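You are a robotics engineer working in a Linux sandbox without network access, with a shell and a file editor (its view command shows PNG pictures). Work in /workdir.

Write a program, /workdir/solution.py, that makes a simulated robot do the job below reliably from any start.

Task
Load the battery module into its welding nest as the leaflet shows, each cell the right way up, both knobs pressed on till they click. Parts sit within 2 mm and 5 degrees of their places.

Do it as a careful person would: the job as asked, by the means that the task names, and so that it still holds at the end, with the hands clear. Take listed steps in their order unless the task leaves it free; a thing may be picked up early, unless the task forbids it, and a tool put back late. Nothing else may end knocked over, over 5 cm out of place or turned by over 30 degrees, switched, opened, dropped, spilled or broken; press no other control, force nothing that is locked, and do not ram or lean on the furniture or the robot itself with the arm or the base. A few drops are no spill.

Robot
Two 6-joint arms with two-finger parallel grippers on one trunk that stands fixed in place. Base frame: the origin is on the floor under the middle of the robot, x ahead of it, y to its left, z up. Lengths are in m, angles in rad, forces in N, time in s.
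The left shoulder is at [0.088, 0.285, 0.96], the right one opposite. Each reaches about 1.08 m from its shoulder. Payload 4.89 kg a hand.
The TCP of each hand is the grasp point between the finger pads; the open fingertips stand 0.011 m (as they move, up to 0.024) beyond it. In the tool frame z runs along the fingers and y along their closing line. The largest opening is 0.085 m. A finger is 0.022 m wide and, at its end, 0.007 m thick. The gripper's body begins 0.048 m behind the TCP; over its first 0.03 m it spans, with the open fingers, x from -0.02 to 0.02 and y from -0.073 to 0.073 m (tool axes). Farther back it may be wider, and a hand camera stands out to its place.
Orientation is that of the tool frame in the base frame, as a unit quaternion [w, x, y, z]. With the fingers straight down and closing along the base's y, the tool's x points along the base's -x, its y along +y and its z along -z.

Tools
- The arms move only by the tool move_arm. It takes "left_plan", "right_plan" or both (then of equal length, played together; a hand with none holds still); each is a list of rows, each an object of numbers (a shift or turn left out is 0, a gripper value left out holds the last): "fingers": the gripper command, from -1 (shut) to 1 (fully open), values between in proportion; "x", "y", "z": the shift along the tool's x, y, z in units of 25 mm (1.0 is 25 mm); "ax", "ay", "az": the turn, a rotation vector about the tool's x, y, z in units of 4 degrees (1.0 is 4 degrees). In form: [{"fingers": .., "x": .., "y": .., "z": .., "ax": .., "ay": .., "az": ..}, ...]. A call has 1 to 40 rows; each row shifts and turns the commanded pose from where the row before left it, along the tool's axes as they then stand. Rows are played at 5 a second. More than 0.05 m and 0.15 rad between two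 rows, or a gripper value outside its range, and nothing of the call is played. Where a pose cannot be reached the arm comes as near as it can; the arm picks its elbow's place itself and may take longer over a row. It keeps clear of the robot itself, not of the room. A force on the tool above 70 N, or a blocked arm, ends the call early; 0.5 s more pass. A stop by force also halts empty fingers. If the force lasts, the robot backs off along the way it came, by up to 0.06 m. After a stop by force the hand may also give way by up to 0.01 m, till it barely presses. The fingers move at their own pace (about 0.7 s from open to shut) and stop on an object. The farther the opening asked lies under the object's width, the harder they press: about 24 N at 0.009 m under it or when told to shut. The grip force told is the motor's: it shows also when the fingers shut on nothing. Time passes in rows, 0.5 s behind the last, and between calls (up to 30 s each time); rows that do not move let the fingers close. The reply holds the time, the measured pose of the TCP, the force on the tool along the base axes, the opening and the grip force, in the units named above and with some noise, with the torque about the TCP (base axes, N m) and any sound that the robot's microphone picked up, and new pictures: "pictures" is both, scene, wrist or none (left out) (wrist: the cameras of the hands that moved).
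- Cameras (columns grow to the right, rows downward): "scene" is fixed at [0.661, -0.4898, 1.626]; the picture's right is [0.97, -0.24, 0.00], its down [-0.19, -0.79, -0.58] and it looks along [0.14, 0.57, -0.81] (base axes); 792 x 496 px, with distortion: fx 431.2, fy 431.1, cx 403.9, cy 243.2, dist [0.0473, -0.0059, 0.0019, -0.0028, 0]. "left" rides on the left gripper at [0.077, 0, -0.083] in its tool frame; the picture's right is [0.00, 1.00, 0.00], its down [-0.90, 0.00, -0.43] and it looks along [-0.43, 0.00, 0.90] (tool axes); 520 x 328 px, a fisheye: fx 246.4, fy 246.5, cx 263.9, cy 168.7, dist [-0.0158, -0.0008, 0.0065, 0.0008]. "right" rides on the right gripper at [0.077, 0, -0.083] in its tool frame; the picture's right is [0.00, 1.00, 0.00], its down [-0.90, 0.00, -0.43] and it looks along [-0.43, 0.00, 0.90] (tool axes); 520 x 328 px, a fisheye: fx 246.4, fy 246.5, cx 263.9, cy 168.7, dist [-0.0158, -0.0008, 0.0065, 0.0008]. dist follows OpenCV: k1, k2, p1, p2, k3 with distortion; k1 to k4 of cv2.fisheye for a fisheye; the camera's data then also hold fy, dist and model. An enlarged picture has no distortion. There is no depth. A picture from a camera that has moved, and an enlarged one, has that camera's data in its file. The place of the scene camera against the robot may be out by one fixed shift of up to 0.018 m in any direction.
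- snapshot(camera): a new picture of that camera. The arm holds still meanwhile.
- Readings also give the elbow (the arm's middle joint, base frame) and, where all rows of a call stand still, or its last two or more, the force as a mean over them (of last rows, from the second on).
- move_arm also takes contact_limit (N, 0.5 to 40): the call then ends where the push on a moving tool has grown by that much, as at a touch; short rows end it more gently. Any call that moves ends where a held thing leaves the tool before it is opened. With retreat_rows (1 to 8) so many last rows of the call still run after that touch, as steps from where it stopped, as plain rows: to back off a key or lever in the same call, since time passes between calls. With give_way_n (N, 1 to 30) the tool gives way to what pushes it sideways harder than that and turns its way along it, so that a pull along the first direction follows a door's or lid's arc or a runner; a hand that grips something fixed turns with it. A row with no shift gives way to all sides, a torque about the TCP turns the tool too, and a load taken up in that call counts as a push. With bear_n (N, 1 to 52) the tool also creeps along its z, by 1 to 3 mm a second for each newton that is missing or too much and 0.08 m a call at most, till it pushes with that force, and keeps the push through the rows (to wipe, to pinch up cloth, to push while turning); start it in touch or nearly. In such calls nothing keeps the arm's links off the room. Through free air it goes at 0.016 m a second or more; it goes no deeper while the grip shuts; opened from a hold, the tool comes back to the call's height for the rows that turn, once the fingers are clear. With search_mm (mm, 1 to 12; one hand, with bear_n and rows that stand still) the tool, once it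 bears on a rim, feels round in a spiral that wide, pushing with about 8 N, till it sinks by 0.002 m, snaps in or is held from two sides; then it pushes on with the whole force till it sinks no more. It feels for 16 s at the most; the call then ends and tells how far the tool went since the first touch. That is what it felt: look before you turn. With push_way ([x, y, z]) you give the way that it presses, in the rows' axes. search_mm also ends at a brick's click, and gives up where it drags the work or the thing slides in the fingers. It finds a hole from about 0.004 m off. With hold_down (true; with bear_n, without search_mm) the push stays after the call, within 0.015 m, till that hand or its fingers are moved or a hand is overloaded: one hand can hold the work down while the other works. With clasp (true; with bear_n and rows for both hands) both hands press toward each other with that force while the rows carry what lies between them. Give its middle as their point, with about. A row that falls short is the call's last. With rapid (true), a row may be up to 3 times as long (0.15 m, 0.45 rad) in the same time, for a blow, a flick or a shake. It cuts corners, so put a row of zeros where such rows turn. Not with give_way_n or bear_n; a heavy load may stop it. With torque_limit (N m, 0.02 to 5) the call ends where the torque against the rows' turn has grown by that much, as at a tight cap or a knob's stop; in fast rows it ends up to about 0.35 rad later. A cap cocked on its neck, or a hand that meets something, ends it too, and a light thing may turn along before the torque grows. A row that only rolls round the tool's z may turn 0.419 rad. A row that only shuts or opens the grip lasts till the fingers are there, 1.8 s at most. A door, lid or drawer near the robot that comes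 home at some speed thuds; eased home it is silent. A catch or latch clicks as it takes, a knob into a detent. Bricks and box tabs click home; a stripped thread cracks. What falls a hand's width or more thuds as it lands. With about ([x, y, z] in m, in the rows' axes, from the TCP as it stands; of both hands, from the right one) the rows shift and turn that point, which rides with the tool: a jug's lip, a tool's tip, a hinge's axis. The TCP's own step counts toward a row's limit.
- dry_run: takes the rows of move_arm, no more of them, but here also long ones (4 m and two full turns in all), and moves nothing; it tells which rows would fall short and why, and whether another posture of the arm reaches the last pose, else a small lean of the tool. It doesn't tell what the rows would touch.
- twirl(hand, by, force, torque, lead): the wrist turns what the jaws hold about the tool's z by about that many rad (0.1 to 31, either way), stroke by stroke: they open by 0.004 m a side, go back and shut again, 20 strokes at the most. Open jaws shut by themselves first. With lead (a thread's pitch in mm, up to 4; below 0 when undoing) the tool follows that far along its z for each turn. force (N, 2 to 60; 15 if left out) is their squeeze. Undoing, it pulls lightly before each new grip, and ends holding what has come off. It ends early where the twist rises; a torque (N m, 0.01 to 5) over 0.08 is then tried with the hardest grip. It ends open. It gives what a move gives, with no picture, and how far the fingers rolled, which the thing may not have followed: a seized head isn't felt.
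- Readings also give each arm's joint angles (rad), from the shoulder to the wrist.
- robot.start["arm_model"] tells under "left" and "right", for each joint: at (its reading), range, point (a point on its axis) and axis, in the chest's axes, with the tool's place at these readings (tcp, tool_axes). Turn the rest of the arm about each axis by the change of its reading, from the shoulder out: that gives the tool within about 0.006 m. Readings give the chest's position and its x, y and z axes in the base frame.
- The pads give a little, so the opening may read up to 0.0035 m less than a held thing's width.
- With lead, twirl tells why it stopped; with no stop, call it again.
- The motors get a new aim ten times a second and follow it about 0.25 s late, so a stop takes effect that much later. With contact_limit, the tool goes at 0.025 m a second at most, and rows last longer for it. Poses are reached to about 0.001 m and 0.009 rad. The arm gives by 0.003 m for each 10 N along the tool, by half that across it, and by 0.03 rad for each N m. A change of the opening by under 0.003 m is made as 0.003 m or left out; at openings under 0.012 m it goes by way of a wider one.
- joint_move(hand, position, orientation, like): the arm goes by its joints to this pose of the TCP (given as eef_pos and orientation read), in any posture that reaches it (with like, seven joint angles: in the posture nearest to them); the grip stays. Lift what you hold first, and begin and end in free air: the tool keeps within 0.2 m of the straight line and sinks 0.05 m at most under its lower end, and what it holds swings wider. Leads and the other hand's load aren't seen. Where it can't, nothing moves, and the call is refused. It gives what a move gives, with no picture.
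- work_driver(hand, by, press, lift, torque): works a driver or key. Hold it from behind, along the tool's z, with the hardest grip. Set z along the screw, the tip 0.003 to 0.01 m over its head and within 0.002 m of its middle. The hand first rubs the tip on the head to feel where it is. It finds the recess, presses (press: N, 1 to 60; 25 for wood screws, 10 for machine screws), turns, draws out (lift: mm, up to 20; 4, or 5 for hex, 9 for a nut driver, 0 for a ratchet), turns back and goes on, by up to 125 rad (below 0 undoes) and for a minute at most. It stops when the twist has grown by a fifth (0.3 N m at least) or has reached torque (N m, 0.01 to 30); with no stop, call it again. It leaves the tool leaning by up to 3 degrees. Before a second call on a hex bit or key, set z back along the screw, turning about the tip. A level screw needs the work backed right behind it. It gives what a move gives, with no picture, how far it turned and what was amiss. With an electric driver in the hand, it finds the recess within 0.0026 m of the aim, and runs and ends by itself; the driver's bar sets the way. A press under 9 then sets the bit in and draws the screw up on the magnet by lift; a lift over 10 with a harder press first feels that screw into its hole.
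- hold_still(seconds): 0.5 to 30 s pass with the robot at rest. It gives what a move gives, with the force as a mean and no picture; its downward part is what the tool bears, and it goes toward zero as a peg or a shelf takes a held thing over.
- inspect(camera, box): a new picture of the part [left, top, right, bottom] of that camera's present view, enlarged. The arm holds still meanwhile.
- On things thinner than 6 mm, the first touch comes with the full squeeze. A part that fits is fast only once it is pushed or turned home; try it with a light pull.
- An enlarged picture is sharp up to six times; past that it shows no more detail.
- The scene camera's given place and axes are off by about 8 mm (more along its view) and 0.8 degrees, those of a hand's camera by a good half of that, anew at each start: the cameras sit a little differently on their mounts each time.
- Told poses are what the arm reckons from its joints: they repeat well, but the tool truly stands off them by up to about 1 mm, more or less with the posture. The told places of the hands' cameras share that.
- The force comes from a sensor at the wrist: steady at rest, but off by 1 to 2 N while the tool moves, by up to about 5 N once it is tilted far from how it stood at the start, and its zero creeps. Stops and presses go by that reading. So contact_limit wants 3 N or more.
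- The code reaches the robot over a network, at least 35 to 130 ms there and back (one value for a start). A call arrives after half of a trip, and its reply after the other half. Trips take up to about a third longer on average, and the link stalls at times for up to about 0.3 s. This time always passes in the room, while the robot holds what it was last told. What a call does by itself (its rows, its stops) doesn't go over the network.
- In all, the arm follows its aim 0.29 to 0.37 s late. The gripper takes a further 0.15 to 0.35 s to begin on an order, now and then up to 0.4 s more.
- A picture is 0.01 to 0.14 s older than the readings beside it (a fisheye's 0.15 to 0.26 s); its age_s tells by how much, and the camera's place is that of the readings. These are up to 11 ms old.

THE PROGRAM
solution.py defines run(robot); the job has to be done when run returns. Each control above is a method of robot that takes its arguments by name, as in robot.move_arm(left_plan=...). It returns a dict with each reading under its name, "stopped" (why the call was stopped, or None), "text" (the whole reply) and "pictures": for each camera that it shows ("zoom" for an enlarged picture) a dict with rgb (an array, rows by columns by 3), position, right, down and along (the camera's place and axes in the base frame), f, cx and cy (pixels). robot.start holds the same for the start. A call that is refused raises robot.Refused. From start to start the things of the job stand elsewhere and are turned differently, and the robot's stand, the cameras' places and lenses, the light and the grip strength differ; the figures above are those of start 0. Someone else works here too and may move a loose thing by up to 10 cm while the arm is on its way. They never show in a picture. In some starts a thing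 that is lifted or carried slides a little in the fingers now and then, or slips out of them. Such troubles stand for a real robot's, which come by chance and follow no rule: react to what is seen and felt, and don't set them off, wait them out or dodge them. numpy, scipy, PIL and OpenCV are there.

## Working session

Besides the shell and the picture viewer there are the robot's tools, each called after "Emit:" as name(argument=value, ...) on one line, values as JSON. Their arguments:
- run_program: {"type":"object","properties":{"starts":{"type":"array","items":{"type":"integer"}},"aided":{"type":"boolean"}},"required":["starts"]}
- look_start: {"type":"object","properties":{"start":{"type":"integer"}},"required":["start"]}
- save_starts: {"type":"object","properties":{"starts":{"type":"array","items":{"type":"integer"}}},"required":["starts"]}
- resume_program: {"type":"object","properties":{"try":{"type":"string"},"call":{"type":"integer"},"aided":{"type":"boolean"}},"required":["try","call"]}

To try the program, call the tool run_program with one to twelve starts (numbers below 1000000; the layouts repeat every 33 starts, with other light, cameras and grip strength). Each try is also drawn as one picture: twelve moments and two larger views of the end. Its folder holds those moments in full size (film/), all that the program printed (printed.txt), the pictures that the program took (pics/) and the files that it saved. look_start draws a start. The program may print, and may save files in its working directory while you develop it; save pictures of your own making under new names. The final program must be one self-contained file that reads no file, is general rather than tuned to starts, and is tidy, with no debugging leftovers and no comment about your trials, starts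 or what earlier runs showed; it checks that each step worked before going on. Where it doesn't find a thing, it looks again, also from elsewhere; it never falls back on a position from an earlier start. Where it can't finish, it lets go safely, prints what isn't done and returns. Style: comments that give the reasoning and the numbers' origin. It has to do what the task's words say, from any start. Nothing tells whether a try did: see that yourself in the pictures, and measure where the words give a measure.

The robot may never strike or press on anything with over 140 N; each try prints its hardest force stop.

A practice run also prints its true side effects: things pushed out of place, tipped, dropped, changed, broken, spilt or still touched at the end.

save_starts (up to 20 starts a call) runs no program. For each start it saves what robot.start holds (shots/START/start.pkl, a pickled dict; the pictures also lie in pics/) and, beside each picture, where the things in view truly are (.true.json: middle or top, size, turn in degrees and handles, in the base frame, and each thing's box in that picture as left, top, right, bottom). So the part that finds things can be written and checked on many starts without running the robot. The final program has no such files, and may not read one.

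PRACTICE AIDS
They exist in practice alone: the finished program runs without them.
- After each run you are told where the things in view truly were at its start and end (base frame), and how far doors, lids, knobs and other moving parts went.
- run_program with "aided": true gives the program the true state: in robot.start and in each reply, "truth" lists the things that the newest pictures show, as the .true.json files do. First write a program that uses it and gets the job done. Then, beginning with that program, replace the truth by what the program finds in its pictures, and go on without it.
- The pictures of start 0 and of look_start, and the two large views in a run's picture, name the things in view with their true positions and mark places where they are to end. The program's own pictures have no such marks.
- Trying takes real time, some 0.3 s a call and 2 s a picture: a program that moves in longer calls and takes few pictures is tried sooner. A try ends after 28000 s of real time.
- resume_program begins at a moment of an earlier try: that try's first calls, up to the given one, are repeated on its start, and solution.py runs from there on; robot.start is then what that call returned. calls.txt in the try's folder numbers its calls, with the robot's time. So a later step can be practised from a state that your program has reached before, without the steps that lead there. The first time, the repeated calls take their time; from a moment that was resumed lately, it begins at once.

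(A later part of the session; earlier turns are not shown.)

```bash
cd /workdir && cat dev/f_arm.py dev/z_dev.py dev/x6.py dev/build.py dev/lab.py dev/regress.py dev/stock.py dev/restock.py; sed -n 190,204p dev/e_finding.py
```

```text
# ----------------------------------------------------------------------------------------------
# One arm: moving, gripping and looking.
# ----------------------------------------------------------------------------------------------

class Mishap(Exception):
    """A step didn't go as planned; the job takes a new look and tries again."""


class Impasse(Exception):
    """No way is left to go on."""


WIDE_OPEN = 85 * MM
# Where the hand's camera is said to sit. The true place is measured at the start (Arm.calibrate).
CAMERA = pose((0.077, 0, -0.083), np.c_[EY, (-0.903, 0, -0.4297), (-0.4297, 0, 0.903)])


def straight(A, B, step=0.04):
    """Poses from A (left out) to B, at most so far apart and within a row's turn."""
    d = offset(A, B)
    n = int(max(np.linalg.norm(d[:3]) / step, np.linalg.norm(d[3:]) / 0.13)) + 1
    return [nudge(A, d * (i + 1) / n) for i in range(n)]


class Arm:
    def __init__(self, robot, name):
        self.robot, self.name = robot, name
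        self.model = Kinematics(robot.start["arm_model"][name], robot.start["chest position"])
        self.side = 1 if name == "left" else -1
        view = robot.start["pictures"][name]
        self.focal, self.centre, self.size = view["f"], np.array([view["cx"], view["cy"]]), view["rgb"].shape[1::-1]
        self.home = shift(0.52, 0.45 * self.side, 1.08) @ pointing_down(np.pi)   # out of the other arm's way
        self.mount, self.white = CAMERA, None
        self.nest = None   # the nest's pose as this arm last saw it; the arms differ by a millimetre or two
        self.load = self.grip = None   # the thing in the hand, and how it is held
        self.heard = ""
        self.read(robot.start)

    def read(self, reply):
        w, x, y, z = reply[self.name + "_orientation"]
        self.T = pose(reply[self.name + "_eef_pos"], Rotation.from_quat([x, y, z, w]).as_matrix())
        self.wrench = np.r_[reply[self.name + "_contact_force"], reply[self.name + "_wrist_torque"]]
        self.width = reply[self.name + "_grip_width"]
        self.heard += " ".join(line for line in reply["text"].splitlines() if line.startswith("heard"))
        self.reply = reply   # DEV

    @property
    def joints(self):
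        return self.model.joints(self.T, slack=0.5)

    def play(self, poses, opening=None, rests=1, **limits):
        """Moves through the poses, one a row. Returns why it stopped early, or None."""
        # Counting from the measured pose makes up for the 0.7 mm by which friction leaves the joints short.
        steps = [offset(A, B) / np.repeat([0.025, 4 * DEG], 3) for A, B in zip([self.T] + poses, poses)]
        rows = [dict(zip(("x", "y", "z", "ax", "ay", "az"), step.tolist())) for step in steps]
        self.aim = poses[-1] if poses else self.T   # DEV
        rows += [{} for _ in range(rests)]   # the arm catches up in one; over more, the force is averaged
        if opening is not None:
            rows[0]["fingers"] = float(np.clip(2 * opening / WIDE_OPEN - 1, -1, 1))
        for part in np.array_split(np.arange(len(rows)), -(-len(rows) // 40)):
            reply = self.robot.move_arm(**{self.name + "_plan": [rows[i] for i in part]}, **limits)
            self.read(reply)
            note_move(self, len(part), limits)   # DEV
            if self.load and ("left the tool" in (reply["stopped"] or "")
                              or opening is None and not self.grip.holds(self.width)):
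                lost, self.load = self.load, None
                lost.T, lost.state, lost.trust = self.T @ inv(self.grip.G), "loose", GUESSED
                raise Mishap(f"the {lost.shape.name} slipped out of the fingers")
            if reply["stopped"]:
                return reply["stopped"]
        return None

    def move(self, poses, opening=None):
        """A move that should meet nothing."""
        stopped = self.play(poses, opening)
        if stopped:
            raise Mishap(stopped)

    def feel(self, poses, force, rests=1):
        """A slow move that ends at a touch. Returns whether it did."""
        return bool(self.play(poses, rests=rests, contact_limit=force))

    def fingers(self, opening):
        self.play([], opening)

    def look(self, points):
        """An enlarged picture of the part of the view that holds these points."""
        X = apply(inv(self.T @ self.mount), points)
        u = self.centre + self.focal * unit(X[:, :2]) * np.arctan2(np.hypot(X[:, 0], X[:, 1]), X[:, 2])[:, None]
        # Beyond 200 px from the middle the fisheye darkens; a box under 90 px shows no more detail.
        low, high = np.maximum(self.centre - 200, 0), np.minimum(self.centre + 200, self.size)
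        a, b = np.clip(u.min(axis=0) - 6, low, high), np.clip(u.max(axis=0) + 6, low, high)
        half = np.minimum(max((b - a).max() / 2, 45), (high - low) / 2)
        middle = np.clip((a + b) / 2, low + half, high - half)
        reply = self.robot.inspect(camera=self.name, box=[int(v) for v in np.r_[middle - half, middle + half]])
        hand = finger_solids(self.width) + linkage_solids(self.width) + PALM
        screens = [solid.at(self.T).grown(1.2 * MM) for solid in hand]
        picture = Picture(reply["pictures"]["zoom"], self.T, self.mount, screens, self.white)
        note_picture(self, picture, reply)   # DEV
        return picture

    def look_at_fingers(self):
        corners = list(itertools.product((-0.012, 0.012), (-0.052, 0.052), (-0.03, 0.016)))
        picture = self.look(apply(self.T, corners))
        picture.tool, picture.mount, picture.screens = np.eye(4), CAMERA, []
        return picture

    def calibrate(self, pictures):
        """The camera's true place on the hand, from where it sees the open pads. It may be 15 mm out and more."""
        pads, spread = make_pads(self.width), doubt(8, 8, 1.5, 1.5)
        starts = [CAMERA @ shift(x * MM, y * MM, z * MM) @ inv(CAMERA) @ PADS_AXES
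                  for x in range(-16, 17, 4) for y in range(-15, 16, 6) for z in range(-24, 25, 8)]
        fit = max((Fit(pads, PADS_AXES, pictures, spread, start=start) for start in starts), key=lambda f: f.score)
        note_fit("pads", fit, PADS_AXES)   # DEV
        if fit.score < 0.65:
            raise Mishap(f"the {self.name} camera doesn't show the fingers clearly")
        self.mount = PADS_AXES @ inv(fit.T) @ CAMERA
        return pads, PADS_AXES, doubt(0.1, 0.1, 0.1, 0.1), pictures


# ---- development only ----
import pickle, time, base64, os
RESUME = None
STOP_AT = None
_T0 = time.time()
_S = dict(calls=0, t=0.0, pics=0, log=None, start=None)


def note(*a):
    if _S['log'] is None:
        _S['log'] = open('log.txt', 'w')
    print('%4d c%d t%.0f' % (time.time() - _T0, _S['calls'], _S['t']), *a, file=_S['log'], flush=True)


def where(T):
    return '(%.1f %.1f %.1f) yaw %.1f tilt %.1f' % (*(T[:3, 3] / MM), yaw_of(T) / DEG, tilt_of(T) / DEG)


def step_text(s):
    return '[%.1f %.1f %.1f | %.2f %.2f %.2f]' % (*(s[:3] / MM), *(s[3:] / DEG))


def grip_text(s):
    T = s.tool()
    return 'G(%.0f %.0f %.0f) pitch %.0f heading %.0f open %.0f gap %.1f cost %.2f+%.2f' % (
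        *(s.grip.G[:3, 3] / MM), np.arcsin(np.clip(T[2, 0], -1, 1)) / DEG, yaw_of(T) / DEG, s.grip.opening / MM, s.gap / MM, s.grip.cost, s.cost)


class _Watch:
    def __init__(self, robot):
        self._robot, self.start, self.Refused = robot, robot.start, robot.Refused
        if RESUME:
            saved = pickle.loads(base64.b64decode(RESUME))
            self.start = {**robot.start, **saved['start']}
            _S['calls'] = saved['calls']
        _S['start'] = {k: self.start[k] for k in ('arm_model', 'chest position')}
        _S['start']['pictures'] = {h: {k: (np.zeros(v.shape[:2] + (0,)) if k == 'rgb' else v) for k, v in self.start['pictures'][h].items()} for h in ('left', 'right')}

    def __getattr__(self, name):
        def call(**kw):
            reply = getattr(self._robot, name)(**kw)
            _S['calls'] += 1
            _S['t'] = reply.get('t', _S['t'])
            return reply
        return call


def watch(robot):
    return _Watch(robot)


def note_move(arm, rows, limits):
    r, h = arm.reply, arm.name
    known = ('t:', 'left_', 'right_', 'chest', 'left joints', 'right joints')
    extra = ' / '.join(l for l in r['text'].splitlines() if l.strip() and not l.startswith(known))
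    note('  ', h[0], '%dr' % rows, limits or '', '(%.1f %.1f %.1f)' % tuple(arm.T[:3, 3] / MM), 'err', step_text(offset(arm.aim, arm.T)),
         'F', r[h + '_contact_force'], 'M', r[h + '_wrist_torque'], 'w %.1f' % (arm.width / MM), r[h + '_finger_force'], extra[:400], 'STOP' if r['stopped'] else '')


def note_picture(arm, picture, reply):
    d = reply['pictures']['zoom']
    picture.number = _S['calls']
    os.makedirs('meta', exist_ok=True)
    pickle.dump(dict(f=d['f'], cx=d['cx'], cy=d['cy'], tool=picture.tool, mount=picture.mount, white=picture.white, width=arm.width, hand=arm.name,
                     jpg=cv2.imencode('.jpg', np.asarray(d['rgb']), [cv2.IMWRITE_JPEG_QUALITY, 97])[1].tobytes()), open('meta/%04d.pkl' % picture.number, 'wb'))


def note_fit(label, fit, guess):
    sets = getattr(fit, 'sets', [])
    note('fit', label, fit.shape.name, 'score %.2f merit %.2f n %d' % (fit.score, fit.merit, fit.count), 'moved', step_text(offset(guess, fit.T)),
         'err', step_text(np.minimum(fit.error, 1)), where(fit.T), 'pics', [m.picture.number for m in sets])
    os.makedirs('fits', exist_ok=True)
    for m in sets:
        p = m.picture
        im = np.clip(np.maximum(p.image, 0) ** 0.7 * 200, 0, 255).astype(np.uint8)
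        ok = m.found & (np.abs(m.miss(fit.T)) < 0.3 * MM + 0.5 * m.pixel)
        for a, o in zip(p.pixels(apply(fit.T, m.point)), ok):
            cv2.circle(im, tuple(int(round(v * 16)) for v in a), 18, (0, 255, 0) if o else (255, 0, 255), -1, cv2.LINE_AA, 4)
        cv2.putText(im, '%d %s %.2f' % (p.number, label, fit.score), (4, 16), 0, 0.55, (255, 255, 0), 2)
        cv2.imwrite('fits/%04d_%s.jpg' % (p.number, label), im[..., ::-1])
    pickle.dump(dict(shape=fit.shape.name, T=fit.T, guess=guess, pics=[m.picture.number for m in sets]), open('meta/%04d_%s.fit' % (_S['calls'], label), 'wb'))


_SHAPES = {s.name: s for s in (NEST, LEAFLET, TRAY, RAILS, PLATE, LOWER, UPPER, MASK, BRIDGE, TERMINAL, CELL, KNOB)}


def checkpoint(job):
    b = job.bench
    state = dict(calls=_S['calls'], start=_S['start'], front=b.front, things=[(t.shape.name, t.T, t.state, t.certainty) for t in b.things],
                 arms=[dict(mount=a.mount, white=a.white, nest=a.nest, T=a.T) for a in job.arms],
                 plus=[p.T[2, 2] > 0 for p in job.places[2:7]], placed=[b.things.index(p.thing) if p.thing else None for p in job.places])
    os.makedirs('meta', exist_ok=True)
    pickle.dump(state, open('meta/%04d.state' % _S['calls'], 'wb'))
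    todo = [i for i, p in enumerate(job.places) if not p.thing]
    note('=== checkpoint', job.places[todo[0]].name if todo else 'end')
    if STOP_AT is not None and todo and todo[0] >= STOP_AT:
        raise Impasse('dev stop')


def restore(job, state=None):
    if not RESUME and not state:
        return False
    state = state or pickle.loads(base64.b64decode(RESUME))
    job.bench.front = state['front']
    job.bench.things = []
    for name, T, s, c in state['things']:
        job.bench.things.append(Thing(_SHAPES[name], T, s))
        job.bench.things[-1].certainty = c
    for a, d in zip(job.arms, state['arms']):
        a.__dict__.update({k: v for k, v in d.items() if k != 'T' or not RESUME})
    job.places = places(state['plus'])
    for p, i in zip(job.places, state['placed']):
        p.thing = None if i is None else job.bench.things[i]
    return True

_restore = restore
def restore(job, state=None):
    r = _restore(job, state)
    job.recover(job.undone[0])
    return r
import sys, base64, re
names='a_geom b_shape c_parts d_vision e_finding f_arm g_plan h_hands i_job'.split()
args=dict(a.split('=') if '=' in a else (a,1) for a in sys.argv[1:])
s=''.join(open(f'/workdir/dev/{n}.py').read() for n in names)
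if 'final' in args:
    s=''.join(l for l in s.splitlines(True) if not l.rstrip().endswith('# DEV'))
else:
    z=open('/workdir/dev/z_dev.py').read()
    if 'resume' in args: z=z.replace('RESUME = None','RESUME = %r'%base64.b64encode(open(args['resume'],'rb').read()).decode())
    if 'stop' in args: z=z.replace('STOP_AT = None','STOP_AT = '+args['stop'])
    s+=z
    if 'exp' in args: s+=open(args['exp']).read()
compile(s,'solution.py','exec')
open(args.get('out','/workdir/solution.py'),'w').write(s)
print(len(s.splitlines()),'lines')
# offline helpers on run folders
exec(open('/workdir/dev/fake.py').read().split("if __name__")[0])
import glob, re
from PIL import Image
def R(r): return glob.glob('/workdir/runs/%03d_*'%r)[0] if isinstance(r,int) else glob.glob('/workdir/runs/'+r+'*')[0]
def pic(r,n,mount=None,white=0):
    d=pickle.load(open(R(r)+'/meta/%04d.pkl'%n,'rb')); d['rgb']=cv2.imdecode(np.frombuffer(d['jpg'],np.uint8),1)
    f=R(r)+'/pics/%03d_zoom.png'%n
    if os.path.exists(f):
        a=np.array(Image.open(f).convert('RGB'))
        if a.shape==d['rgb'].shape and np.abs(a.astype(float)-d['rgb']).mean()<5: d['rgb']=a
    w=d['width']; sc=[s.at(d['tool']).grown(1.2*MM) for s in finger_solids(w)+linkage_solids(w)+PALM]
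    p=Picture(d,d['tool'],d['mount'] if mount is None else mount,sc,d['white'] if white==0 else white); p.number=n; p.d=d; return p
def fitrec(r,n,label): 
    d=pickle.load(open(R(r)+'/meta/%04d_%s.fit'%(n,label),'rb')); d['shape']=_SHAPES.get(d['shape']); return d
def overlay(p,items,scale=1,screens=(),gamma=0.7):
    im=np.clip(np.maximum(p.image,0)**gamma*200,0,255).astype(np.uint8)
    im=cv2.resize(im,None,fx=scale,fy=scale,interpolation=cv2.INTER_CUBIC) if scale!=1 else im.copy()
    for shape,T in items:
        m=Matches(p,shape,T,0.7*MM,screens)
        if not m.count: continue
        u=p.pixels(apply(T,m.point)); ok=m.found&(np.abs(m.miss(T))<0.3*MM+0.5*m.pixel)
        for a,o in zip(u,ok): cv2.circle(im,tuple(int(round(v*16)) for v in (a+0.5)*scale-0.5),18,(0,255,0) if o else (255,0,255),-1,cv2.LINE_AA,4)
    return im
def crop(p,shape,T,size=400,screens=(),pad=1.25,draw=True):
    u=p.pixels(shape.skin(T,1)); c=(u.min(0)+u.max(0))/2; h=(u.max(0)-u.min(0)).max()/2*pad; k=size/2/h
    im=overlay(p,[(shape,T)]*draw,k,screens); M=np.float32([[1,0,size/2-c[0]*k],[0,1,size/2-c[1]*k]]); return cv2.warpAffine(im,M,(size,size))
def show(ims,cols,out='/workdir/view/a.png'):
    h=max(i.shape[0] for i in ims);w=max(i.shape[1] for i in ims)
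    W=np.zeros((h*((len(ims)+cols-1)//cols),w*cols,3),np.uint8)
    for k,i in enumerate(ims): W[(k//cols)*h:(k//cols)*h+i.shape[0],(k%cols)*w:(k%cols)*w+i.shape[1]]=i
    Image.fromarray(W).save(out)
def surveys(r):
    """lists of picture numbers that precede each take_stock"""
    L=open(R(r)+'/log.txt').read(); ends=sorted({int(c) for c in re.findall(r' c(\d+) t\d+ found',L)})
    ns=sorted(int(os.path.basename(f)[:4]) for f in glob.glob(R(r)+'/meta/*.pkl'))
    return [[n for n in ns if n<=e][-8:] for e in ends]
# offline: refit recorded close looks at small parts; writes name.pkl, compares with another
exec(open('/workdir/dev/lab.py').read())
note=lambda *a:None
def tiltname(T): return round(np.arctan2(-T[2,0],T[2,2])/DEG)
def state_before(r,n):
    s=[f for f in sorted(glob.glob(R(r)+'/meta/*.state')) if int(os.path.basename(f)[:4])<=n]
    return job_from(s[-1]) if s else None
def records(labels,names,runs='0{19,20,21,22}'):
    for f in sorted(glob.glob('/workdir/runs/*/meta/*.fit')):
        r=f.split('/')[3]
        if int(r[:3])<16: continue
        label=os.path.basename(f)[5:-4]
        if label not in labels: continue
        d=pickle.load(open(f,'rb'))
        if d['shape'] in names and d['pics']:
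            n=d['pics'][0]; j=state_before(r,n)
            if not j: continue
            sh=_SHAPES[d['shape']]; c=[t for t in j.bench.of(sh,'loose')]
            if not c: continue
            th=min(c,key=lambda t:apart(t.T,d['guess']))
            yield r,n,label,sh,d,pic(r,n),j,th
SMALL=('terminal bus bar','bridge bus bar','knob')
if sys.argv[0].endswith('regress.py'):
    out={}
    for r,n,label,sh,d,p,j,th in records(('sight','side','seated','load'),SMALL):
        sc=j.bench.solids(th)
        if label=='seated': f=search(sh,d['guess'],[p],doubt(1,5,1.5,1.5),4*MM,sc)
        elif label=='load': f=Fit(sh,d['guess'],[p],doubt(0.4,0.2,0.5,0.5),2*MM,sc)
        else: f=search(sh,d['guess'],[p],Thing(sh,d['guess'],'').spread,5.5*MM,sc)
        out[r,n,label,sh.name]=(f.score,f.merit,f.T,d['guess'])
    pickle.dump(out,open('/tmp/reg_%s.pkl'%sys.argv[1],'wb'))
    old=pickle.load(open('/tmp/reg_%s.pkl'%sys.argv[-1],'rb'))
    for name in SMALL:
        for label in ('sight','side','seated','load'):
            ks=[k for k in out if k[2]==label and k[3]==name and k in old]
            if not ks: continue
            a=np.array([(old[k][0],out[k][0],old[k][1],out[k][1],apart(old[k][2],out[k][2])/MM) for k in ks])
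            print(name[:8],label,len(ks),'old',np.percentile(a[:,0],[0,10,50]).round(2),'new',np.percentile(a[:,1],[0,10,50]).round(2),'merit',np.percentile(a[:,2],[0,50]).round(2),np.percentile(a[:,3],[0,50]).round(2),'moved',np.percentile(a[:,4],[50,90,100]).round(2))
# offline: take_stock on the saved first survey of runs, compared with the truth
exec(open('/workdir/dev/cmp.py').read().split("for r in sorted")[0])
note=lambda *a:None
def compare(j,n):
    worst=(0,''); bad=[]
    for t in truth(n):
        c=[th for th in j.things if th.shape.name==t['name']]
        if not c: bad.append('MISSING '+t['name']); continue
        mid=lambda th:(lambda s:(s.min(0)+s.max(0))/2)(apply(inv(th.T),th.shape.skin(th.T,1)))
        th=min(c,key=lambda th:np.linalg.norm(apply(th.T,mid(th))-t['centre'])); d=np.linalg.norm(apply(th.T,mid(th))-t['centre'])/MM
        worst=max(worst,(d,t['name']))
        per={'upper cell frame':360,'terminal bus bar':360,'bridge bus bar':180,'battery cell':0,'knob':0}.get(t['name'],180)
        if per:
            e=(yaw_of(th.T)/DEG-t['yaw']+per/2)%per-per/2
            if abs(e)>4 and th.certainty>SURE: bad.append('%s yaw %.0f sure %.2f'%(t['name'],e,th.certainty))
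    return 'worst %.1f %s'%worst,bad,[p.shape.name for p in PATTERNS if j.missing(p.shape)]
if sys.argv[0].endswith('stock.py'):
  for r in sys.argv[1:]:
    n=int(r.split('start')[-1]); t=time.time()
    ps=[pic(r,k) for k in surveys(r)[0]]
    b=Bench(); b.take_stock(ps); print(r,*compare(b,n),'%.0fs'%(time.time()-t),flush=True)
    pickle.dump(([(t.shape.name,t.T,t.state,t.certainty) for t in b.things],b.front),open('/workdir/dev/bench/%d.pkl'%n,'wb'))
# offline: the first survey after each mishap, from the state before it.  args: [forget] RUNPREFIX..
import sys
ARGS=sys.argv[1:]; sys.argv=['x']
exec(open('/workdir/dev/regress.py').read())
LOG=[]
note=lambda *a:LOG.append(a)
def cases(prefixes,most=3):
    for pre in prefixes:
        for f in sorted(glob.glob('/workdir/runs/%s*/log.txt'%pre)):
            r=f.split('/')[3]; L=open(f,errors='ignore').read(); S=surveys(r); last=None; k=0
            for c in re.findall(r' c(\d+) t\d+ MISHAP (.*)',L):
                s=next((s for s in S if s[0]>int(c[0])),None)
                if s and s!=last and (k<most or 'slipped' in c[1]): last=s; k+=1; yield r,int(c[0]),c[1],s
if __name__=='__main__' and ARGS:
  for r,c,why,s in cases([a for a in ARGS if a!='forget']):
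    j=state_before(r,c)
    if not j: continue
    b=j.bench; old=b.loose; t=time.time(); LOG.clear()
    if 'forget' in ARGS: b.things=[x for x in b.things if x.state!='loose']
    b.take_stock([pic(r,k) for k in s])
    new=[x for x in b.loose if not any(o.shape is x.shape and np.linalg.norm(o.shape.middle(o.T)-x.shape.middle(x.T))<6*MM for o in old)]
    sc={(a[1],a[2]):a[3][6:10] for a in LOG if a[0]=='found'}
    print(r,c,why[4:22],'| missing',{p.shape.name for p in PATTERNS if b.missing(p.shape)} or '-','| new',['%s %s %s'%(x.shape.name[:8],where(x.T),sc.get((x.shape.name,where(x.T)),'')) for x in new],'%.0fs'%(time.time()-t),flush=True)
            (5, 2, 4, 5)),
    Pattern(KNOB, "black", 14, [dot(0, 0, 11.5)], [0], spread=(5, 1, 1, 1)),
    Pattern(KNOB, "black", 11, [dot(0, 0, 12.5)], [0], rests(KNOB, 90, 8), (4, 1, 2, 12)),
]
# The tray and the rails are screwed down with the nest, so they are looked for beside it.
BESIDE_NEST = {TRAY: flat(-0.275, 0.02, -NEST_THICKNESS), RAILS: flat(0.27, -0.005, -NEST_THICKNESS, np.pi / 2)}
NUMBERS = {CELL: 10, BRIDGE: 2, KNOB: 2}   # of all else there is one
SURE = 0.12   # the least margin for which way round a thing lies: about half the contrast of a well-lit wall


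def clarity(shape, T, pictures, screens):
    """How clearly the pictures show the shape's faint edges (walls, ridge) where this pose puts them."""
    edges = shape.edges[shape.edges[:, 15] == 3]
    points, across = apply(T, edges[:, :3]), edges[:, 6:9] @ T[:3, :3].T
    contrasts = []
```

```bash
cd /workdir && cat dev/c_parts.py; sed -n 1,60p dev/a_geom.py
```

```text
# ----------------------------------------------------------------------------------------------
# The things of the job. Sizes (mm) were measured in calibrated close-up pictures. A part's origin
# is the middle of its underside; x runs along the module toward its right end, as the leaflet
# draws it with the marks in front, and z is up as the part is to be built in.
# ----------------------------------------------------------------------------------------------

TABLE = 0.74   # height of the table top
COLUMNS = (-52, -26, 0, 26, 52)
POCKETS = [(x, y) for x in COLUMNS for y in (13, -13)]
POSTS = (-80, 80)
OUTLINE = rectangle((-92, 92), (-28, 28), corner=6)   # shared by the four long parts
EITHER_WAY, ANY_WAY = ([spin(EZ, a * DEG) for a in range(0, 360, step)] for step in (180, 15))
NEST_THICKNESS, POST_HEIGHT = 15 * MM, 107 * MM


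def make_nest():
    s = Shape("nest")   # its origin is on top of the base plate
    s.solids = [block((-110, 110), (-48, 48), (-15, 0))]
    for x in COLUMNS:
        s.edge(rectangle((x - 10, x + 10), (-46, -32), 1, 2.2), 0, PLAIN, paint=True)
    for x in POSTS:
        s.solids.append(drum(x, 0, 5, (0, 106)))
        s.rod(x, 0, 5, (12, 103), PLAIN)
        s.edge(circle(x, 0, 5, 16), 104.5, PLAIN, crease=False)
        for y in (-38, 38):
            s.edge(circle(x * 1.25, y, 4.6, 10), 0.3, PLAIN, paint=True)
    return s


def make_leaflet():
    s = Shape("leaflet")   # an A3 board; its origin is the middle of its lower edge, and z points out of the print
    s.solids = [block((-210, 210), (0, 297), (-3, 0))]
    s.edge(rectangle((20.8, 179.2), (10.8, 80.6), 2, 5), 0, DARK, paint=True)   # the drawing "from above"
    for x in 100 + 0.72 * np.array(COLUMNS):
        s.edge(rectangle((x - 7.4, x + 7.4), (11, 22.7), 1, 2.5), 0, PLAIN, paint=True)
    s.edge(line((-200, 0), (200, 0), 50, (0, -1)), 0, LIGHT, paint=True)
    return s


def make_tray():
    s = Shape("cell tray")
    s.solids = [block((-128, 128), (-50, 50), (0, 18))]
    s.edge(rectangle((-128, 128), (-50, 50), 5, 5), 18, LIGHT, crease=False)
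    for x in (-120, 120):
        s.edge(circle(x, 0, 4.6, 10), 18, PLAIN, paint=True)
    return s


def make_rails():
    s = Shape("rails")
    for y in (-45, 45):
        s.solids.append(block((-150, 150), (y - 6, y + 6), (0, 10)))
        s.edge(rectangle((-150, 150), (y - 6, y + 6), 1, 5), 10, LIGHT, crease=False)
    return s


def make_plate():
    s = Shape("insulating plate")
    s.solids = [block((-92, 92), (-28, 28), (0, 4))]
    s.turns = EITHER_WAY
    s.slab(OUTLINE, (0, 4), GREEN, crease=False)
    for x in POSTS:
        s.edge(circle(x, 0, 5.25, 20), 4, GREEN, hole=True, crease=False)
    return s


def make_lower_frame():
    s = Shape("lower cell frame")
    s.solids = [block((-92, 92), (-28, 28), (0, 19))]
    s.turns = EITHER_WAY
    s.slab(OUTLINE, (0, 20), PLAIN)   # the floor and its own shadow can be darker than it is
    for x, y in POCKETS:
        s.edge(circle(x, y, 10.75, 14), 18.6, LIGHT, hole=True, paint=True)   # below the pocket's chamfer
        s.edge(circle(x, y, 11, 14), 0, PLAIN, face=-1, hole=True, paint=True)
    for x in POSTS:
        s.solids.append(drum(x, 0, 9.5, (0, 58)))
        s.rod(x, 0, 9.5, (36, 56), DARK)
        s.edge(circle(x, 0, 9.5), 58, DARK)
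        for z, face in ((58, 1), (0, -1)):
            s.edge(circle(x, 0, 5.45, 14), z, LIGHT, face, hole=True, paint=True)
    return s


def make_upper_frame():
    s = Shape("upper cell frame")
    s.solids = [block((-92, 92), (-28, 28), (0, 12))]
    s.slab(OUTLINE, (0, 12), WARM)
    s.edge(rectangle((-66, 66), (-28, 28), 1), 16, WARM, crease=False)
    for x, y in POCKETS:
        s.edge(circle(x, y, 10.8, 16), 12, WARM, hole=True, crease=False)
    for x in POSTS:
        s.edge(circle(x, 0, 5.2, 14), 12, WARM, hole=True)
    # Walls 4 mm high part the top into two wide bays for the bridges and a narrow one at the right end.
    s.solids += [block((-66, 66), (25 * side, 28 * side), (11, 16)) for side in (-1, 1)]
    s.solids += [block((x - 1, x + 1), (-28, 28), (11, 16)) for x in (-65, -13, 39, 65)]
    for x, side in itertools.product((-13, 39), (-1, 1)):
        s.edge(line((x + 0.9 * side, -24), (x + 0.9 * side, 24), 16, (side, 0)), 16, PLAIN, faint=True)
    s.twin = spin(EZ, np.pi)
    return s


def make_mask():
    s = Shape("welding mask")   # a 5 mm plate on ten nozzles
    s.solids = [block((-92, 92), (-28, 28), (15, 20)), block((-59, 59), (-20, 20), (0, 15))]
    s.turns = EITHER_WAY
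    s.slab(rectangle((-92, 92), (-28, 28), 6, 5), (15, 20), PLAIN)
    for x, y in POCKETS:
        s.edge(circle(x, y, 4, 12), 20, LIGHT, hole=True, paint=True)
        s.edge(circle(x, y, 3.8, 8), 0, LIGHT, face=-1, hole=True, paint=True)
    for x, (z, face) in itertools.product(POSTS, ((20, 1), (15, -1))):
        s.edge(circle(x, 0, 5.3, 14), z, PLAIN, face, hole=True, paint=True)
    return s


def make_bridge():
    s = Shape("bridge bus bar")   # 2 mm sheet, bent to a hollow ridge
    s.solids = [block((-24, 24), (-24, 24), (0, 2)), block((-4, 4), (-24, 24), (0, 12))]
    s.turns, s.twin = EITHER_WAY, spin(EZ, np.pi / 2)
    for side in (-1, 1):
        s.slab(line((24.2 * side, -23), (24.2 * side, 23), 24, (side, 0)), (0.1, 1.9), WARM, crease=False)
        for end in (-1, 1):
            s.slab(line((5 * side, 24.2 * end), (23 * side, 24.2 * end), 10, (0, end)), (0.1, 1.9), WARM, crease=False)
    top = rectangle((-3.9, 3.9), (-24.2, 24.2), 0.5, 2)
    s.edge(top, 11.9, PLAIN, faint=True)
    s.edge(top, 11.9, PLAIN, crease=False)
    return s


def make_terminal():
    s = Shape("terminal bus bar")
    s.solids = [block((-11, 11), (-24, 24), (0, 2)), block((9.2, 11.2), (-14, 14), (0, 13))]
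    s.twin = spin(EZ, np.pi)
    s.slab(rectangle((-11.2, 11.2), (-24.2, 24.2), 1, 2), (0.1, 1.9), WARM, crease=False)
    top = rectangle((9.3, 11.1), (-14, 14), 0.2, 2)
    s.edge(top, 12.9, PLAIN, faint=True)
    s.edge(top, 12.9, PLAIN, crease=False)
    for y in (-13.1, 13.1):
        s.rod(10.2, y, 1, (3.5, 12), PLAIN)
    return s


def make_cell():
    s = Shape("battery cell")   # z points to the red end
    s.solids = [drum(0, 0, 10.5, (0, 70))]
    s.turns = ANY_WAY
    s.blur = 1.6   # the glossy wrap pales toward its outline, and its rim at the bare end is only 1.5 mm wide
    s.rod(0, 0, 10.5, (1, 57), BLUE)
    s.rod(0, 0, 10.5, (61, 69), RED)
    s.edge(circle(0, 0, 10.5, 48), 69.4, RED, crease=False)
    s.edge(circle(0, 0, 4.55, 20), 70, RED, hole=True, paint=True)
    s.edge(circle(0, 0, 10.5, 48), 0.3, BLUE, face=-1, crease=False)
    s.edge(circle(0, 0, 9, 32), 0, BLUE, face=-1, hole=True, paint=True)
    return s


def make_knob():
    s = Shape("knob")   # its bore opens downward
    s.solids = [drum(0, 0, 11, (0, 20)), drum(0, 0, 8.5, (20, 22.5))]
    s.turns = ANY_WAY
    s.rod(0, 0, 10.9, (1, 19), DARK)
    s.edge(circle(0, 0, 10.9, 48), 0.3, DARK, face=-1, crease=False)
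    s.edge(circle(0, 0, 10.9, 48), 19.9, DARK, crease=False)
    s.edge(circle(0, 0, 8.5, 36), 22.5, DARK, crease=False)
    return s


NEST, LEAFLET, TRAY, RAILS = make_nest(), make_leaflet(), make_tray(), make_rails()
PLATE, LOWER, UPPER, MASK = make_plate(), make_lower_frame(), make_upper_frame(), make_mask()
BRIDGE, TERMINAL, CELL, KNOB = make_bridge(), make_terminal(), make_cell(), make_knob()
LONG_PARTS, BARS = (PLATE, LOWER, UPPER, MASK), (BRIDGE, TERMINAL)
LOWER.pitch = UPPER.pitch = MASK.pitch = 26 * MM
BRIDGE.even = TERMINAL.even = KNOB.even = True


def tipped(shape, degrees):
    """The pose of a thing tipped about its y (a long one about its x): on the ground, its middle over the origin."""
    T = spin(EX if shape in LONG_PARTS else EY, degrees * DEG) @ inv(shape.solids[0].T)
    return raised(T, -shape.skin(T, 1)[:, 2].min())


def toppled(shape, T):
    """Where a thing that is let go at T comes to rest: a tilted bar falls upright, about its lowest edge.

    By their centres of mass a bridge does so from up to 82 degrees, the terminal from between -79 and 74."""
    if shape not in BARS or tilt_of(T) > 80 * DEG:
        return T
    pivot = min(shape.skin(T, 1), key=lambda point: point[2])
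    return pose(pivot, turn(unit(np.cross(T[:3, 2], EZ)) * tilt_of(T))) @ pose(-pivot) @ T


KNOB.twin = tipped(KNOB, 180)
# The tilts at which the small things can come to rest after a fall: upright, on a side or the tab, or on their backs.
RESTS = {CELL: (0, 90, 180), KNOB: (0, 90, 180), TERMINAL: (0, 90, -152), BRIDGE: (0, 153, 180)}


class Place:
    """Where a part belongs, in the nest's axes. It meets its guide (post, pocket, bay) entry above its seat."""

    def __init__(self, name, shape, x, y, z, entry, gaps=(0,), turned=np.eye(4)):
        self.name, self.shape, self.T = name, shape, shift(x * MM, y * MM, z * MM) @ turned
        self.entry = entry * MM
        self.gaps = np.array(gaps) * MM   # where the fingers have no room, it is let go that high in its guide
        self.thing = None   # the thing that sits there


def places(plus):
    """The leaflet's steps in order; plus tells which columns the nest marks with +."""
    cells = [Place(f"cell {i + 1} of the {row} row", CELL, x, y, 4, 20, (0, 14), tipped(CELL, 0 if plus[i] else 180))
             for row, y in (("back", 13), ("front", -13)) for i, x in enumerate(COLUMNS)]
    return [Place("insulating plate", PLATE, 0, 0, 0, 107, (0, 2, 3.5)),
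            Place("lower cell frame", LOWER, 0, 0, 4, 103), *cells,
            Place("upper cell frame", UPPER, 0, 0, 62, 45),
            Place("terminal bus bar", TERMINAL, 52, 0, 74, 4, (1.5, 2.5)),
            Place("left bridge bus bar", BRIDGE, -39, 0, 74, 4, (1.5, 2.5)),
            Place("middle bridge bus bar", BRIDGE, 13, 0, 74, 4, (1.5, 2.5)),
            Place("welding mask", MASK, 0, 0, 76, 16),
            Place("left knob", KNOB, -80, 0, 96, 11),
            Place("right knob", KNOB, 80, 0, 96, 11)]


# The gripper, in the tool's axes.

def fingertip(opening):
    """How far the fingertips stand beyond the TCP: they ride on 57 mm links (found by touching the table)."""
    return np.sqrt((57 * MM) ** 2 - (opening / 2 - 5.5 * MM) ** 2) - 32.7 * MM


def strut(a, b, width, thickness):
    """A link from a to b (y, z in mm), this wide along x."""
    a, b = np.r_[0, a] * MM, np.r_[0, b] * MM
    z = unit(b - a)
    return Solid(pose((a + b) / 2, np.c_[EX, np.cross(z, EX), z]),
                 (width / 2 * MM, thickness / 2 * MM, np.linalg.norm(b - a) / 2 + 6 * MM))


def finger_solids(opening):
    y, tip = opening / 2 / MM, fingertip(opening) / MM
    solids = []
    for side in (-1, 1):
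        pad = (side * y, side * (y + 7))
        solids += [block((-11, 11), pad, (tip - 38, tip - 3)), block((-8, 8), pad, (tip - 3, tip)),
                   block((-7.5, 7.5), (side * (y + 7), side * (y + 13)), (tip - 42, tip - 5))]
    return solids


def linkage_solids(opening):
    y, tip = opening / 2 / MM, fingertip(opening) / MM
    solids = []
    for side in (-1, 1):
        solids += [strut((side * (y + 7), tip - 48), (side * (y + 25), tip - 53), 28, 20),
                   strut((side * (y + 7), tip - 48), (side * 13, -81), 39, 13),
                   strut((side * (y + 25), tip - 53), (side * (58 + y / 6), -82), 28, 16)]
    return solids


PALM = [block((-20, 20), (-42, 42), (-90, -48))]
HOUSINGS = [drum(0, 0, 43, (-200, -86)), block((-56, -25), (-20, 20), (-132, -88)),   # base, and the box on its back
            block((58, 104), (-18, 18), (-118, -76)), block((30, 90), (-12, 12), (-150, -100))]   # camera, bracket
PADS_AXES = pose(rotation=np.c_[EZ, EX, EY])


def make_pads(opening):
    """Edges of the two pads, in axes whose z is the closing line: far side, tip, and the rubber's front seam."""
    s = Shape("pads")
    y, tip = opening / 2 / MM, fingertip(opening) / MM
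    for side in (-1, 1):
        s.edge(line((tip - 35, -11), (tip - 7, -11), 24, (0, -1)), side * y, DARK, face=-side, crease=False)
        s.edge(line((tip, -5), (tip, 4), 16, (1, 0)), side * y, DARK, face=-side, crease=False)
        s.edge(line((tip - 35, 11), (tip - 7, 11), 24, (0, 1)), side * (y + 1.5), DARK, face=-side, paint=True)
    return s
"""Loads the battery module into its welding nest, in the order of the leaflet.

    insulating plate, lower frame (sleeves up), ten cells (red end up where the nest is marked +),
    upper frame (narrow bay at the right), terminal bar (tab outward), two bridge bars, welding mask,
    and two knobs that are pressed onto the posts till they click.

The parts' play is a few tenths of a millimetre, far less than the cameras' given places are good for. So:

  * Each hand's camera is first measured against its own finger pads and the nest.
  * Every thing has a model of its edges. Colour proposes where it is; fitting the edges gives its pose.
  * A part is looked at just before it is gripped, again in the fingers, and again in its place. It is
    lowered by feel, giving way to its guide.
  * Grips are chosen from a list by reach and clearance. A cell that must be turned over changes hands;
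    a part that can't go straight to its place goes by way of a free spot on the table.
  * Whatever fails (a part has moved, slipped or doesn't seat) raises Mishap: the hands are cleared,
    the table is surveyed anew, and the work goes on from what is then seen.
"""

import contextlib
import functools
import itertools

import cv2
import numpy as np
from scipy.ndimage import binary_opening
from scipy.spatial.transform import Rotation

MM = 0.001
DEG = np.pi / 180
EX, EY, EZ = np.eye(3)


# ----------------------------------------------------------------------------------------------
# Poses are 4 x 4 matrices.
# ----------------------------------------------------------------------------------------------

def pose(p=(0, 0, 0), rotation=None):
    T = np.eye(4)
    T[:3, 3] = p
    if rotation is not None:
        T[:3, :3] = rotation
    return T


def turn(vector):
    return Rotation.from_rotvec(np.array(vector, float)).as_matrix()


def turn_vector(rotation):
    return Rotation.from_matrix(rotation).as_rotvec()


def shift(x=0.0, y=0.0, z=0.0):
    return pose((x, y, z))


def spin(axis, angle):
    return pose(rotation=turn(np.asarray(axis) * angle))
```

```bash
cd /workdir && sed -n 60,221p dev/d_vision.py; cat dev/fake.py
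```

```text
                if aside < solid.radius + spread:
                    seen &= ~solid.hides(eye, points)
        return seen

    def free(self, solids, level):
        """Mask of the pixels that see down to this height past the hand and the given solids."""
        mask = np.ones(self.image.shape[:2], np.uint8)
        for solid in self.screens + list(solids):
            points = solid.skin(0.01)
            above = points[:, 2] > level - 2 * MM
            # A cell that reaches this height is masked as a whole, lest its foot be taken for another cell.
            X = apply(inv(self.T), points[above | (solid.round and above.any())])
            X = X[X[:, 2] > 0.01]
            if len(X) > 2:
                cv2.fillConvexPoly(mask, cv2.convexHull(self.project(X).astype(np.int32)), 0)
        return mask.astype(np.float32)


class Matches:
    """For each visible edge point of a shape, the nearest fitting edge in one picture."""

    def __init__(self, picture, shape, T, reach, screens=(), creases=True):
        self.picture = picture
        point, tangent, outward, colour, crease = shape.seen_from(apply(inv(T), picture.eye))
        own = [solid.grown(-0.45 * MM) for solid in shape.at(T)]
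        shows = np.ones(len(point), bool)
        for solid in own * shape.even:
            shows &= crease | ~solid.hides(picture.eye, 2 * apply(T, point) - picture.eye)
        keep = shows & picture.visible(apply(T, point), own + list(screens)) & (creases | ~crease)
        self.point, tangent, outward, colour = point[keep], tangent[keep], outward[keep], colour[keep]
        self.crease, self.count, self.share = crease[keep], int(keep.sum()), keep.sum() / shows.sum()
        if not self.count:
            return
        C = inv(picture.T) @ T
        X = apply(C, self.point)
        u = picture.project(X)
        along = unit(picture.project(apply(C, self.point + 1e-4 * tangent)) - u)
        self.normal = np.c_[along[:, 1], -along[:, 0]]
        out = picture.project(apply(C, self.point + 1e-4 * outward)) - u
        self.normal *= np.where((self.normal * out).sum(axis=1) < 0, -1, 1)[:, None]
        self.pixel = X[:, 2] / picture.focal

        span = np.maximum(reach / self.pixel, 2.0)
        steps = np.arange(-np.ceil(span.max()) - 2, np.ceil(span.max()) + 3)
        line = u[:, None] + steps[None, :, None] * self.normal[:, None]
        profile = sum(picture.sample(line + side * along[:, None]) for side in (-1.5, 0, 1.5)) / 3
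        change, steps = profile[:, :-2] - profile[:, 2:], steps[1:-1]
        strength = np.where(colour.any(axis=1)[:, None], (change * colour[:, None]).sum(axis=2),
                            np.linalg.norm(change, axis=2) * 0.58)
        # A change is judged against the brightness there, so that edges on black parts count too.
        floor = 0.008 + 0.028 * profile[:, 1:-1].mean(axis=2)
        peak = np.zeros(strength.shape, bool)
        peak[:, 1:-1] = (strength[:, 1:-1] >= strength[:, :-2]) & (strength[:, 1:-1] > strength[:, 2:])
        peak &= (strength > floor) & (np.abs(steps) <= span[:, None])
        merit = np.where(peak, strength * np.exp(-(steps / span[:, None]) ** 2), 0)
        i, best = np.arange(self.count), np.clip(merit.argmax(axis=1), 1, len(steps) - 2)
        a, b, c = strength[i, best - 1], strength[i, best], strength[i, best + 1]
        where = steps[best] + np.clip(0.5 * (a - c) / np.minimum(a - 2 * b + c, -1e-9), -1, 1)
        self.found = merit.max(axis=1) > 0
        self.quality = self.found * np.clip(b / (3 * floor[i, best]), 0, 1)
        self.target = u + where[:, None] * self.normal

    def miss(self, T):
        """How far each edge lies from its match, as a length at the thing's distance."""
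        u = self.picture.project(apply(inv(self.picture.T) @ T, self.point))
        return ((u - self.target) * self.normal).sum(axis=1) * self.pixel

    def slopes(self, T):
        """Change of the misses with a nudge of the thing, and with a nudge of the camera."""
        C, picture = inv(self.picture.T) @ T, self.picture
        X = apply(C, self.point)
        u = picture.project(X)
        g = np.stack([((picture.project(X + 1e-5 * e) - u) * self.normal).sum(axis=1) for e in np.eye(3)], axis=1)
        g *= self.pixel[:, None] / 1e-5
        own = g @ C[:3, :3]
        return np.c_[own, np.cross(self.point, own)], -np.c_[g, np.cross(X, g)]

    def weights(self, miss, reach):
        # Neighbouring points err alike, so each counts as if it were good to 0.5 mm or a pixel.
        return self.quality / (1 + (miss / (0.3 * reach)) ** 2) ** 2 / (0.5 * MM + self.pixel) ** 2


def doubt(place, height, tilt, yaw, up=EZ):
    """How far a pose may be off (mm, mm, degrees, degrees), in the order of a nudge; up is in the thing's axes."""
    share = np.square(up)
    return np.r_[(place + (height - place) * share) * MM, (tilt + (yaw - tilt) * share) * DEG]


class Fit:
    """The pose that lays a shape's edges on those in the pictures, sought from a guess."""

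    REACHES = np.array([12, 8, 5.5, 4, 2.8, 2, 1.4, 1, 0.7, 0.7]) * MM

    def __init__(self, shape, guess, pictures, spread, reach=4 * MM, screens=(), start=None):
        self.shape, self.T = shape, guess if start is None else start
        self.score = self.merit = self.detail = self.count = 0
        self.error = np.full(6, np.inf)   # DEV
        prior = np.diag(1 / spread ** 2)
        for r in self.REACHES[self.REACHES <= reach * 1.01]:
            sets = [Matches(p, shape, self.T, r, screens, r < 3 * MM) for p in pictures]
            sets = [m for m in sets if m.count]
            if not sets:
                return
            for _ in range(3):
                H, g = prior.copy(), prior @ offset(guess, self.T)
                for m in sets:
                    miss, J = m.miss(self.T), m.slopes(self.T)[0]
                    w = m.weights(miss, r)
                    H += J.T @ (J * w[:, None])
                    g += J.T @ (w * miss)
                self.T = nudge(self.T, -np.linalg.solve(H, g))
        # The score is the share of the visible outline that has a matching edge right on it.
        slack = lambda pixel: np.maximum(0.3 * MM + 0.5 * pixel, shape.blur * pixel)
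        hits = np.concatenate([m.found & (np.abs(m.miss(self.T)) < slack(m.pixel)) for m in sets])
        outline = ~np.concatenate([m.crease for m in sets])
        self.sets, self.count = sets, outline.sum()
        self.score = hits[outline].mean() if self.count else 0.0
        self.detail = hits.mean()   # with the faint edges within, which show only in some light
        self.merit = self.score * np.sqrt(max(m.share for m in sets))   # a thing that is mostly hidden proves less
        self.error = np.sqrt(np.diag(np.linalg.inv(H)))   # DEV


def search(shape, guess, pictures, spread, reach, screens=(), tries=12):
    """The best fit from the guess and, unless that is convincing, from starts scattered about it."""
    middle = pose(shape.solids[0].T[:3, 3])
    steps = np.random.default_rng(0).uniform(-1.4, 1.4, (tries, 6)) * spread
    best = Fit(shape, guess, pictures, spread, reach, screens)
    for step in steps:
        if best.score > 0.8 or not best.count:
            break
        fit = Fit(shape, guess, pictures, spread, reach, screens, nudge(guess @ middle, step) @ inv(middle))
        best = max(best, fit, key=lambda f: f.merit)
    # A row of like holes also fits, though less well, a hole or two along.
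    for x in (shape.pitch, -shape.pitch):
        while x and best.score < 0.85:
            fit = Fit(shape, best.T @ shift(x), pictures, spread, reach, screens)
            if fit.merit <= best.merit:
                break
            best = fit
    return best


def adjust_mount(mount, nominal, sightings):
    """The camera's mount that best explains several sightings (shape, pose, spread, pictures) together."""
    poses = [T for _, T, _, _ in sightings]
    for reach in np.repeat(Fit.REACHES[4:], 2):
        # A hand's camera sits within about 0.45 degrees of its nominal aim.
        H = np.diag(1 / np.concatenate([doubt(10, 10, 0.45, 0.45)] + [spread for _, _, spread, _ in sightings]) ** 2)
        g = H @ np.concatenate([offset(nominal, mount)] + [offset(s[1], T) for s, T in zip(sightings, poses)])
        for i, ((shape, _, _, pictures), T) in enumerate(zip(sightings, poses)):
            for picture in pictures:
                picture.mount = mount
                m = Matches(picture, shape, T, reach)
                if m.count:
                    miss, J = m.miss(T), np.zeros((m.count, len(g)))
                    J[:, 6 * i + 6:6 * i + 12], J[:, :6] = m.slopes(T)
                    w = m.weights(miss, reach)
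                    H += J.T @ (J * w[:, None])
                    g += J.T @ (w * miss)
        steps = -np.linalg.solve(H, g).reshape(-1, 6)
        mount, poses = nudge(mount, steps[0]), [nudge(T, step) for T, step in zip(poses, steps[1:])]
    return mount, poses
# offline: a Job on saved things, with a robot that only integrates rows
import sys, os, pickle, time
os.makedirs('/tmp/off',exist_ok=True); os.chdir('/tmp/off')
for f in 'a_geom b_shape c_parts d_vision e_finding f_arm g_plan h_hands i_job z_dev'.split(): exec(compile(open(f'/workdir/dev/{f}.py').read(),f,'exec'))
np.set_printoptions(precision=2,suppress=True,linewidth=160)
class Fake:
    Refused=RuntimeError
    def __init__(s,n=2): s.start=pickle.load(open(f'/workdir/shots/{n}/start.pkl','rb'))
def job_for(n):
    j=Job(Fake(n)); j.bench.front=0.586
    j.bench.things=[Thing(_SHAPES[a],T,s) for a,T,s in pickle.load(open(f'/workdir/dev/things{n}.pkl','rb'))]
    j.places=places([1,0,1,0,1])
    for a in j.arms: a.T=a.home; a.nest=j.bench.nest
    return j
def job_from(path):
    j=Job(Fake()); restore(j,pickle.load(open(path,'rb')))
    return j
def dry(j,verbose=True):
    out=[]
    for p in j.places:
        for k in range(9):
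            if p.thing: break
            t=time.time()
            if not j.bench.of(p.shape,'loose'): out.append(p.name+' MISSING'); p.thing=True; break
            m=next(filter(None,j.planner.moves(p)),None)
            if not m:
                out.append(p.name+' NO WAY '+where(j.bench.of(p.shape,'loose')[0].T)); th=j.bench.of(p.shape,'loose')[0]; th.T=j.bench.nest@p.T; th.state='placed'; p.thing=th; break
            thing,a,b,pl=m; st=[a,b]
            line=' || '.join(s.arm.name[0]+' '+grip_text(s)[(0 if i==0 or a.arm is not b.arm else grip_text(s).index('head')):] for i,s in enumerate(st))+' %.1fs'%(time.time()-t)
            if not pl: out.append('DETOUR %s at %s: %s -> %s %s'%(thing.shape.name,p.name,where(thing.T),where(b.T),line)); thing.T=toppled(thing.shape,b.T); thing.safe=True; continue
            if verbose or a.cost+b.cost+a.grip.cost>5.5: out.append(p.name[:14].ljust(14)+' '+line)
            if a.arm is not b.arm:
                e=meeting(a.arm,b.arm,p.shape,a.grip,b.grip,j.bench.solids())
                if not e: out.append('   NO MEETING '+p.name)
            thing.T=j.bench.nest@p.T; thing.state='placed'; p.thing=thing
        else: out.append(p.name+' LOOP')
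    print('\n'.join(out)); return out
if __name__=='__main__' and sys.argv[0].endswith('fake.py'):
    for n in sys.argv[1:]: print('==',n); t=time.time(); dry(job_for(int(n)) if n.isdigit() else job_from('/workdir/'+n),False); print('%.0fs'%(time.time()-t))
```

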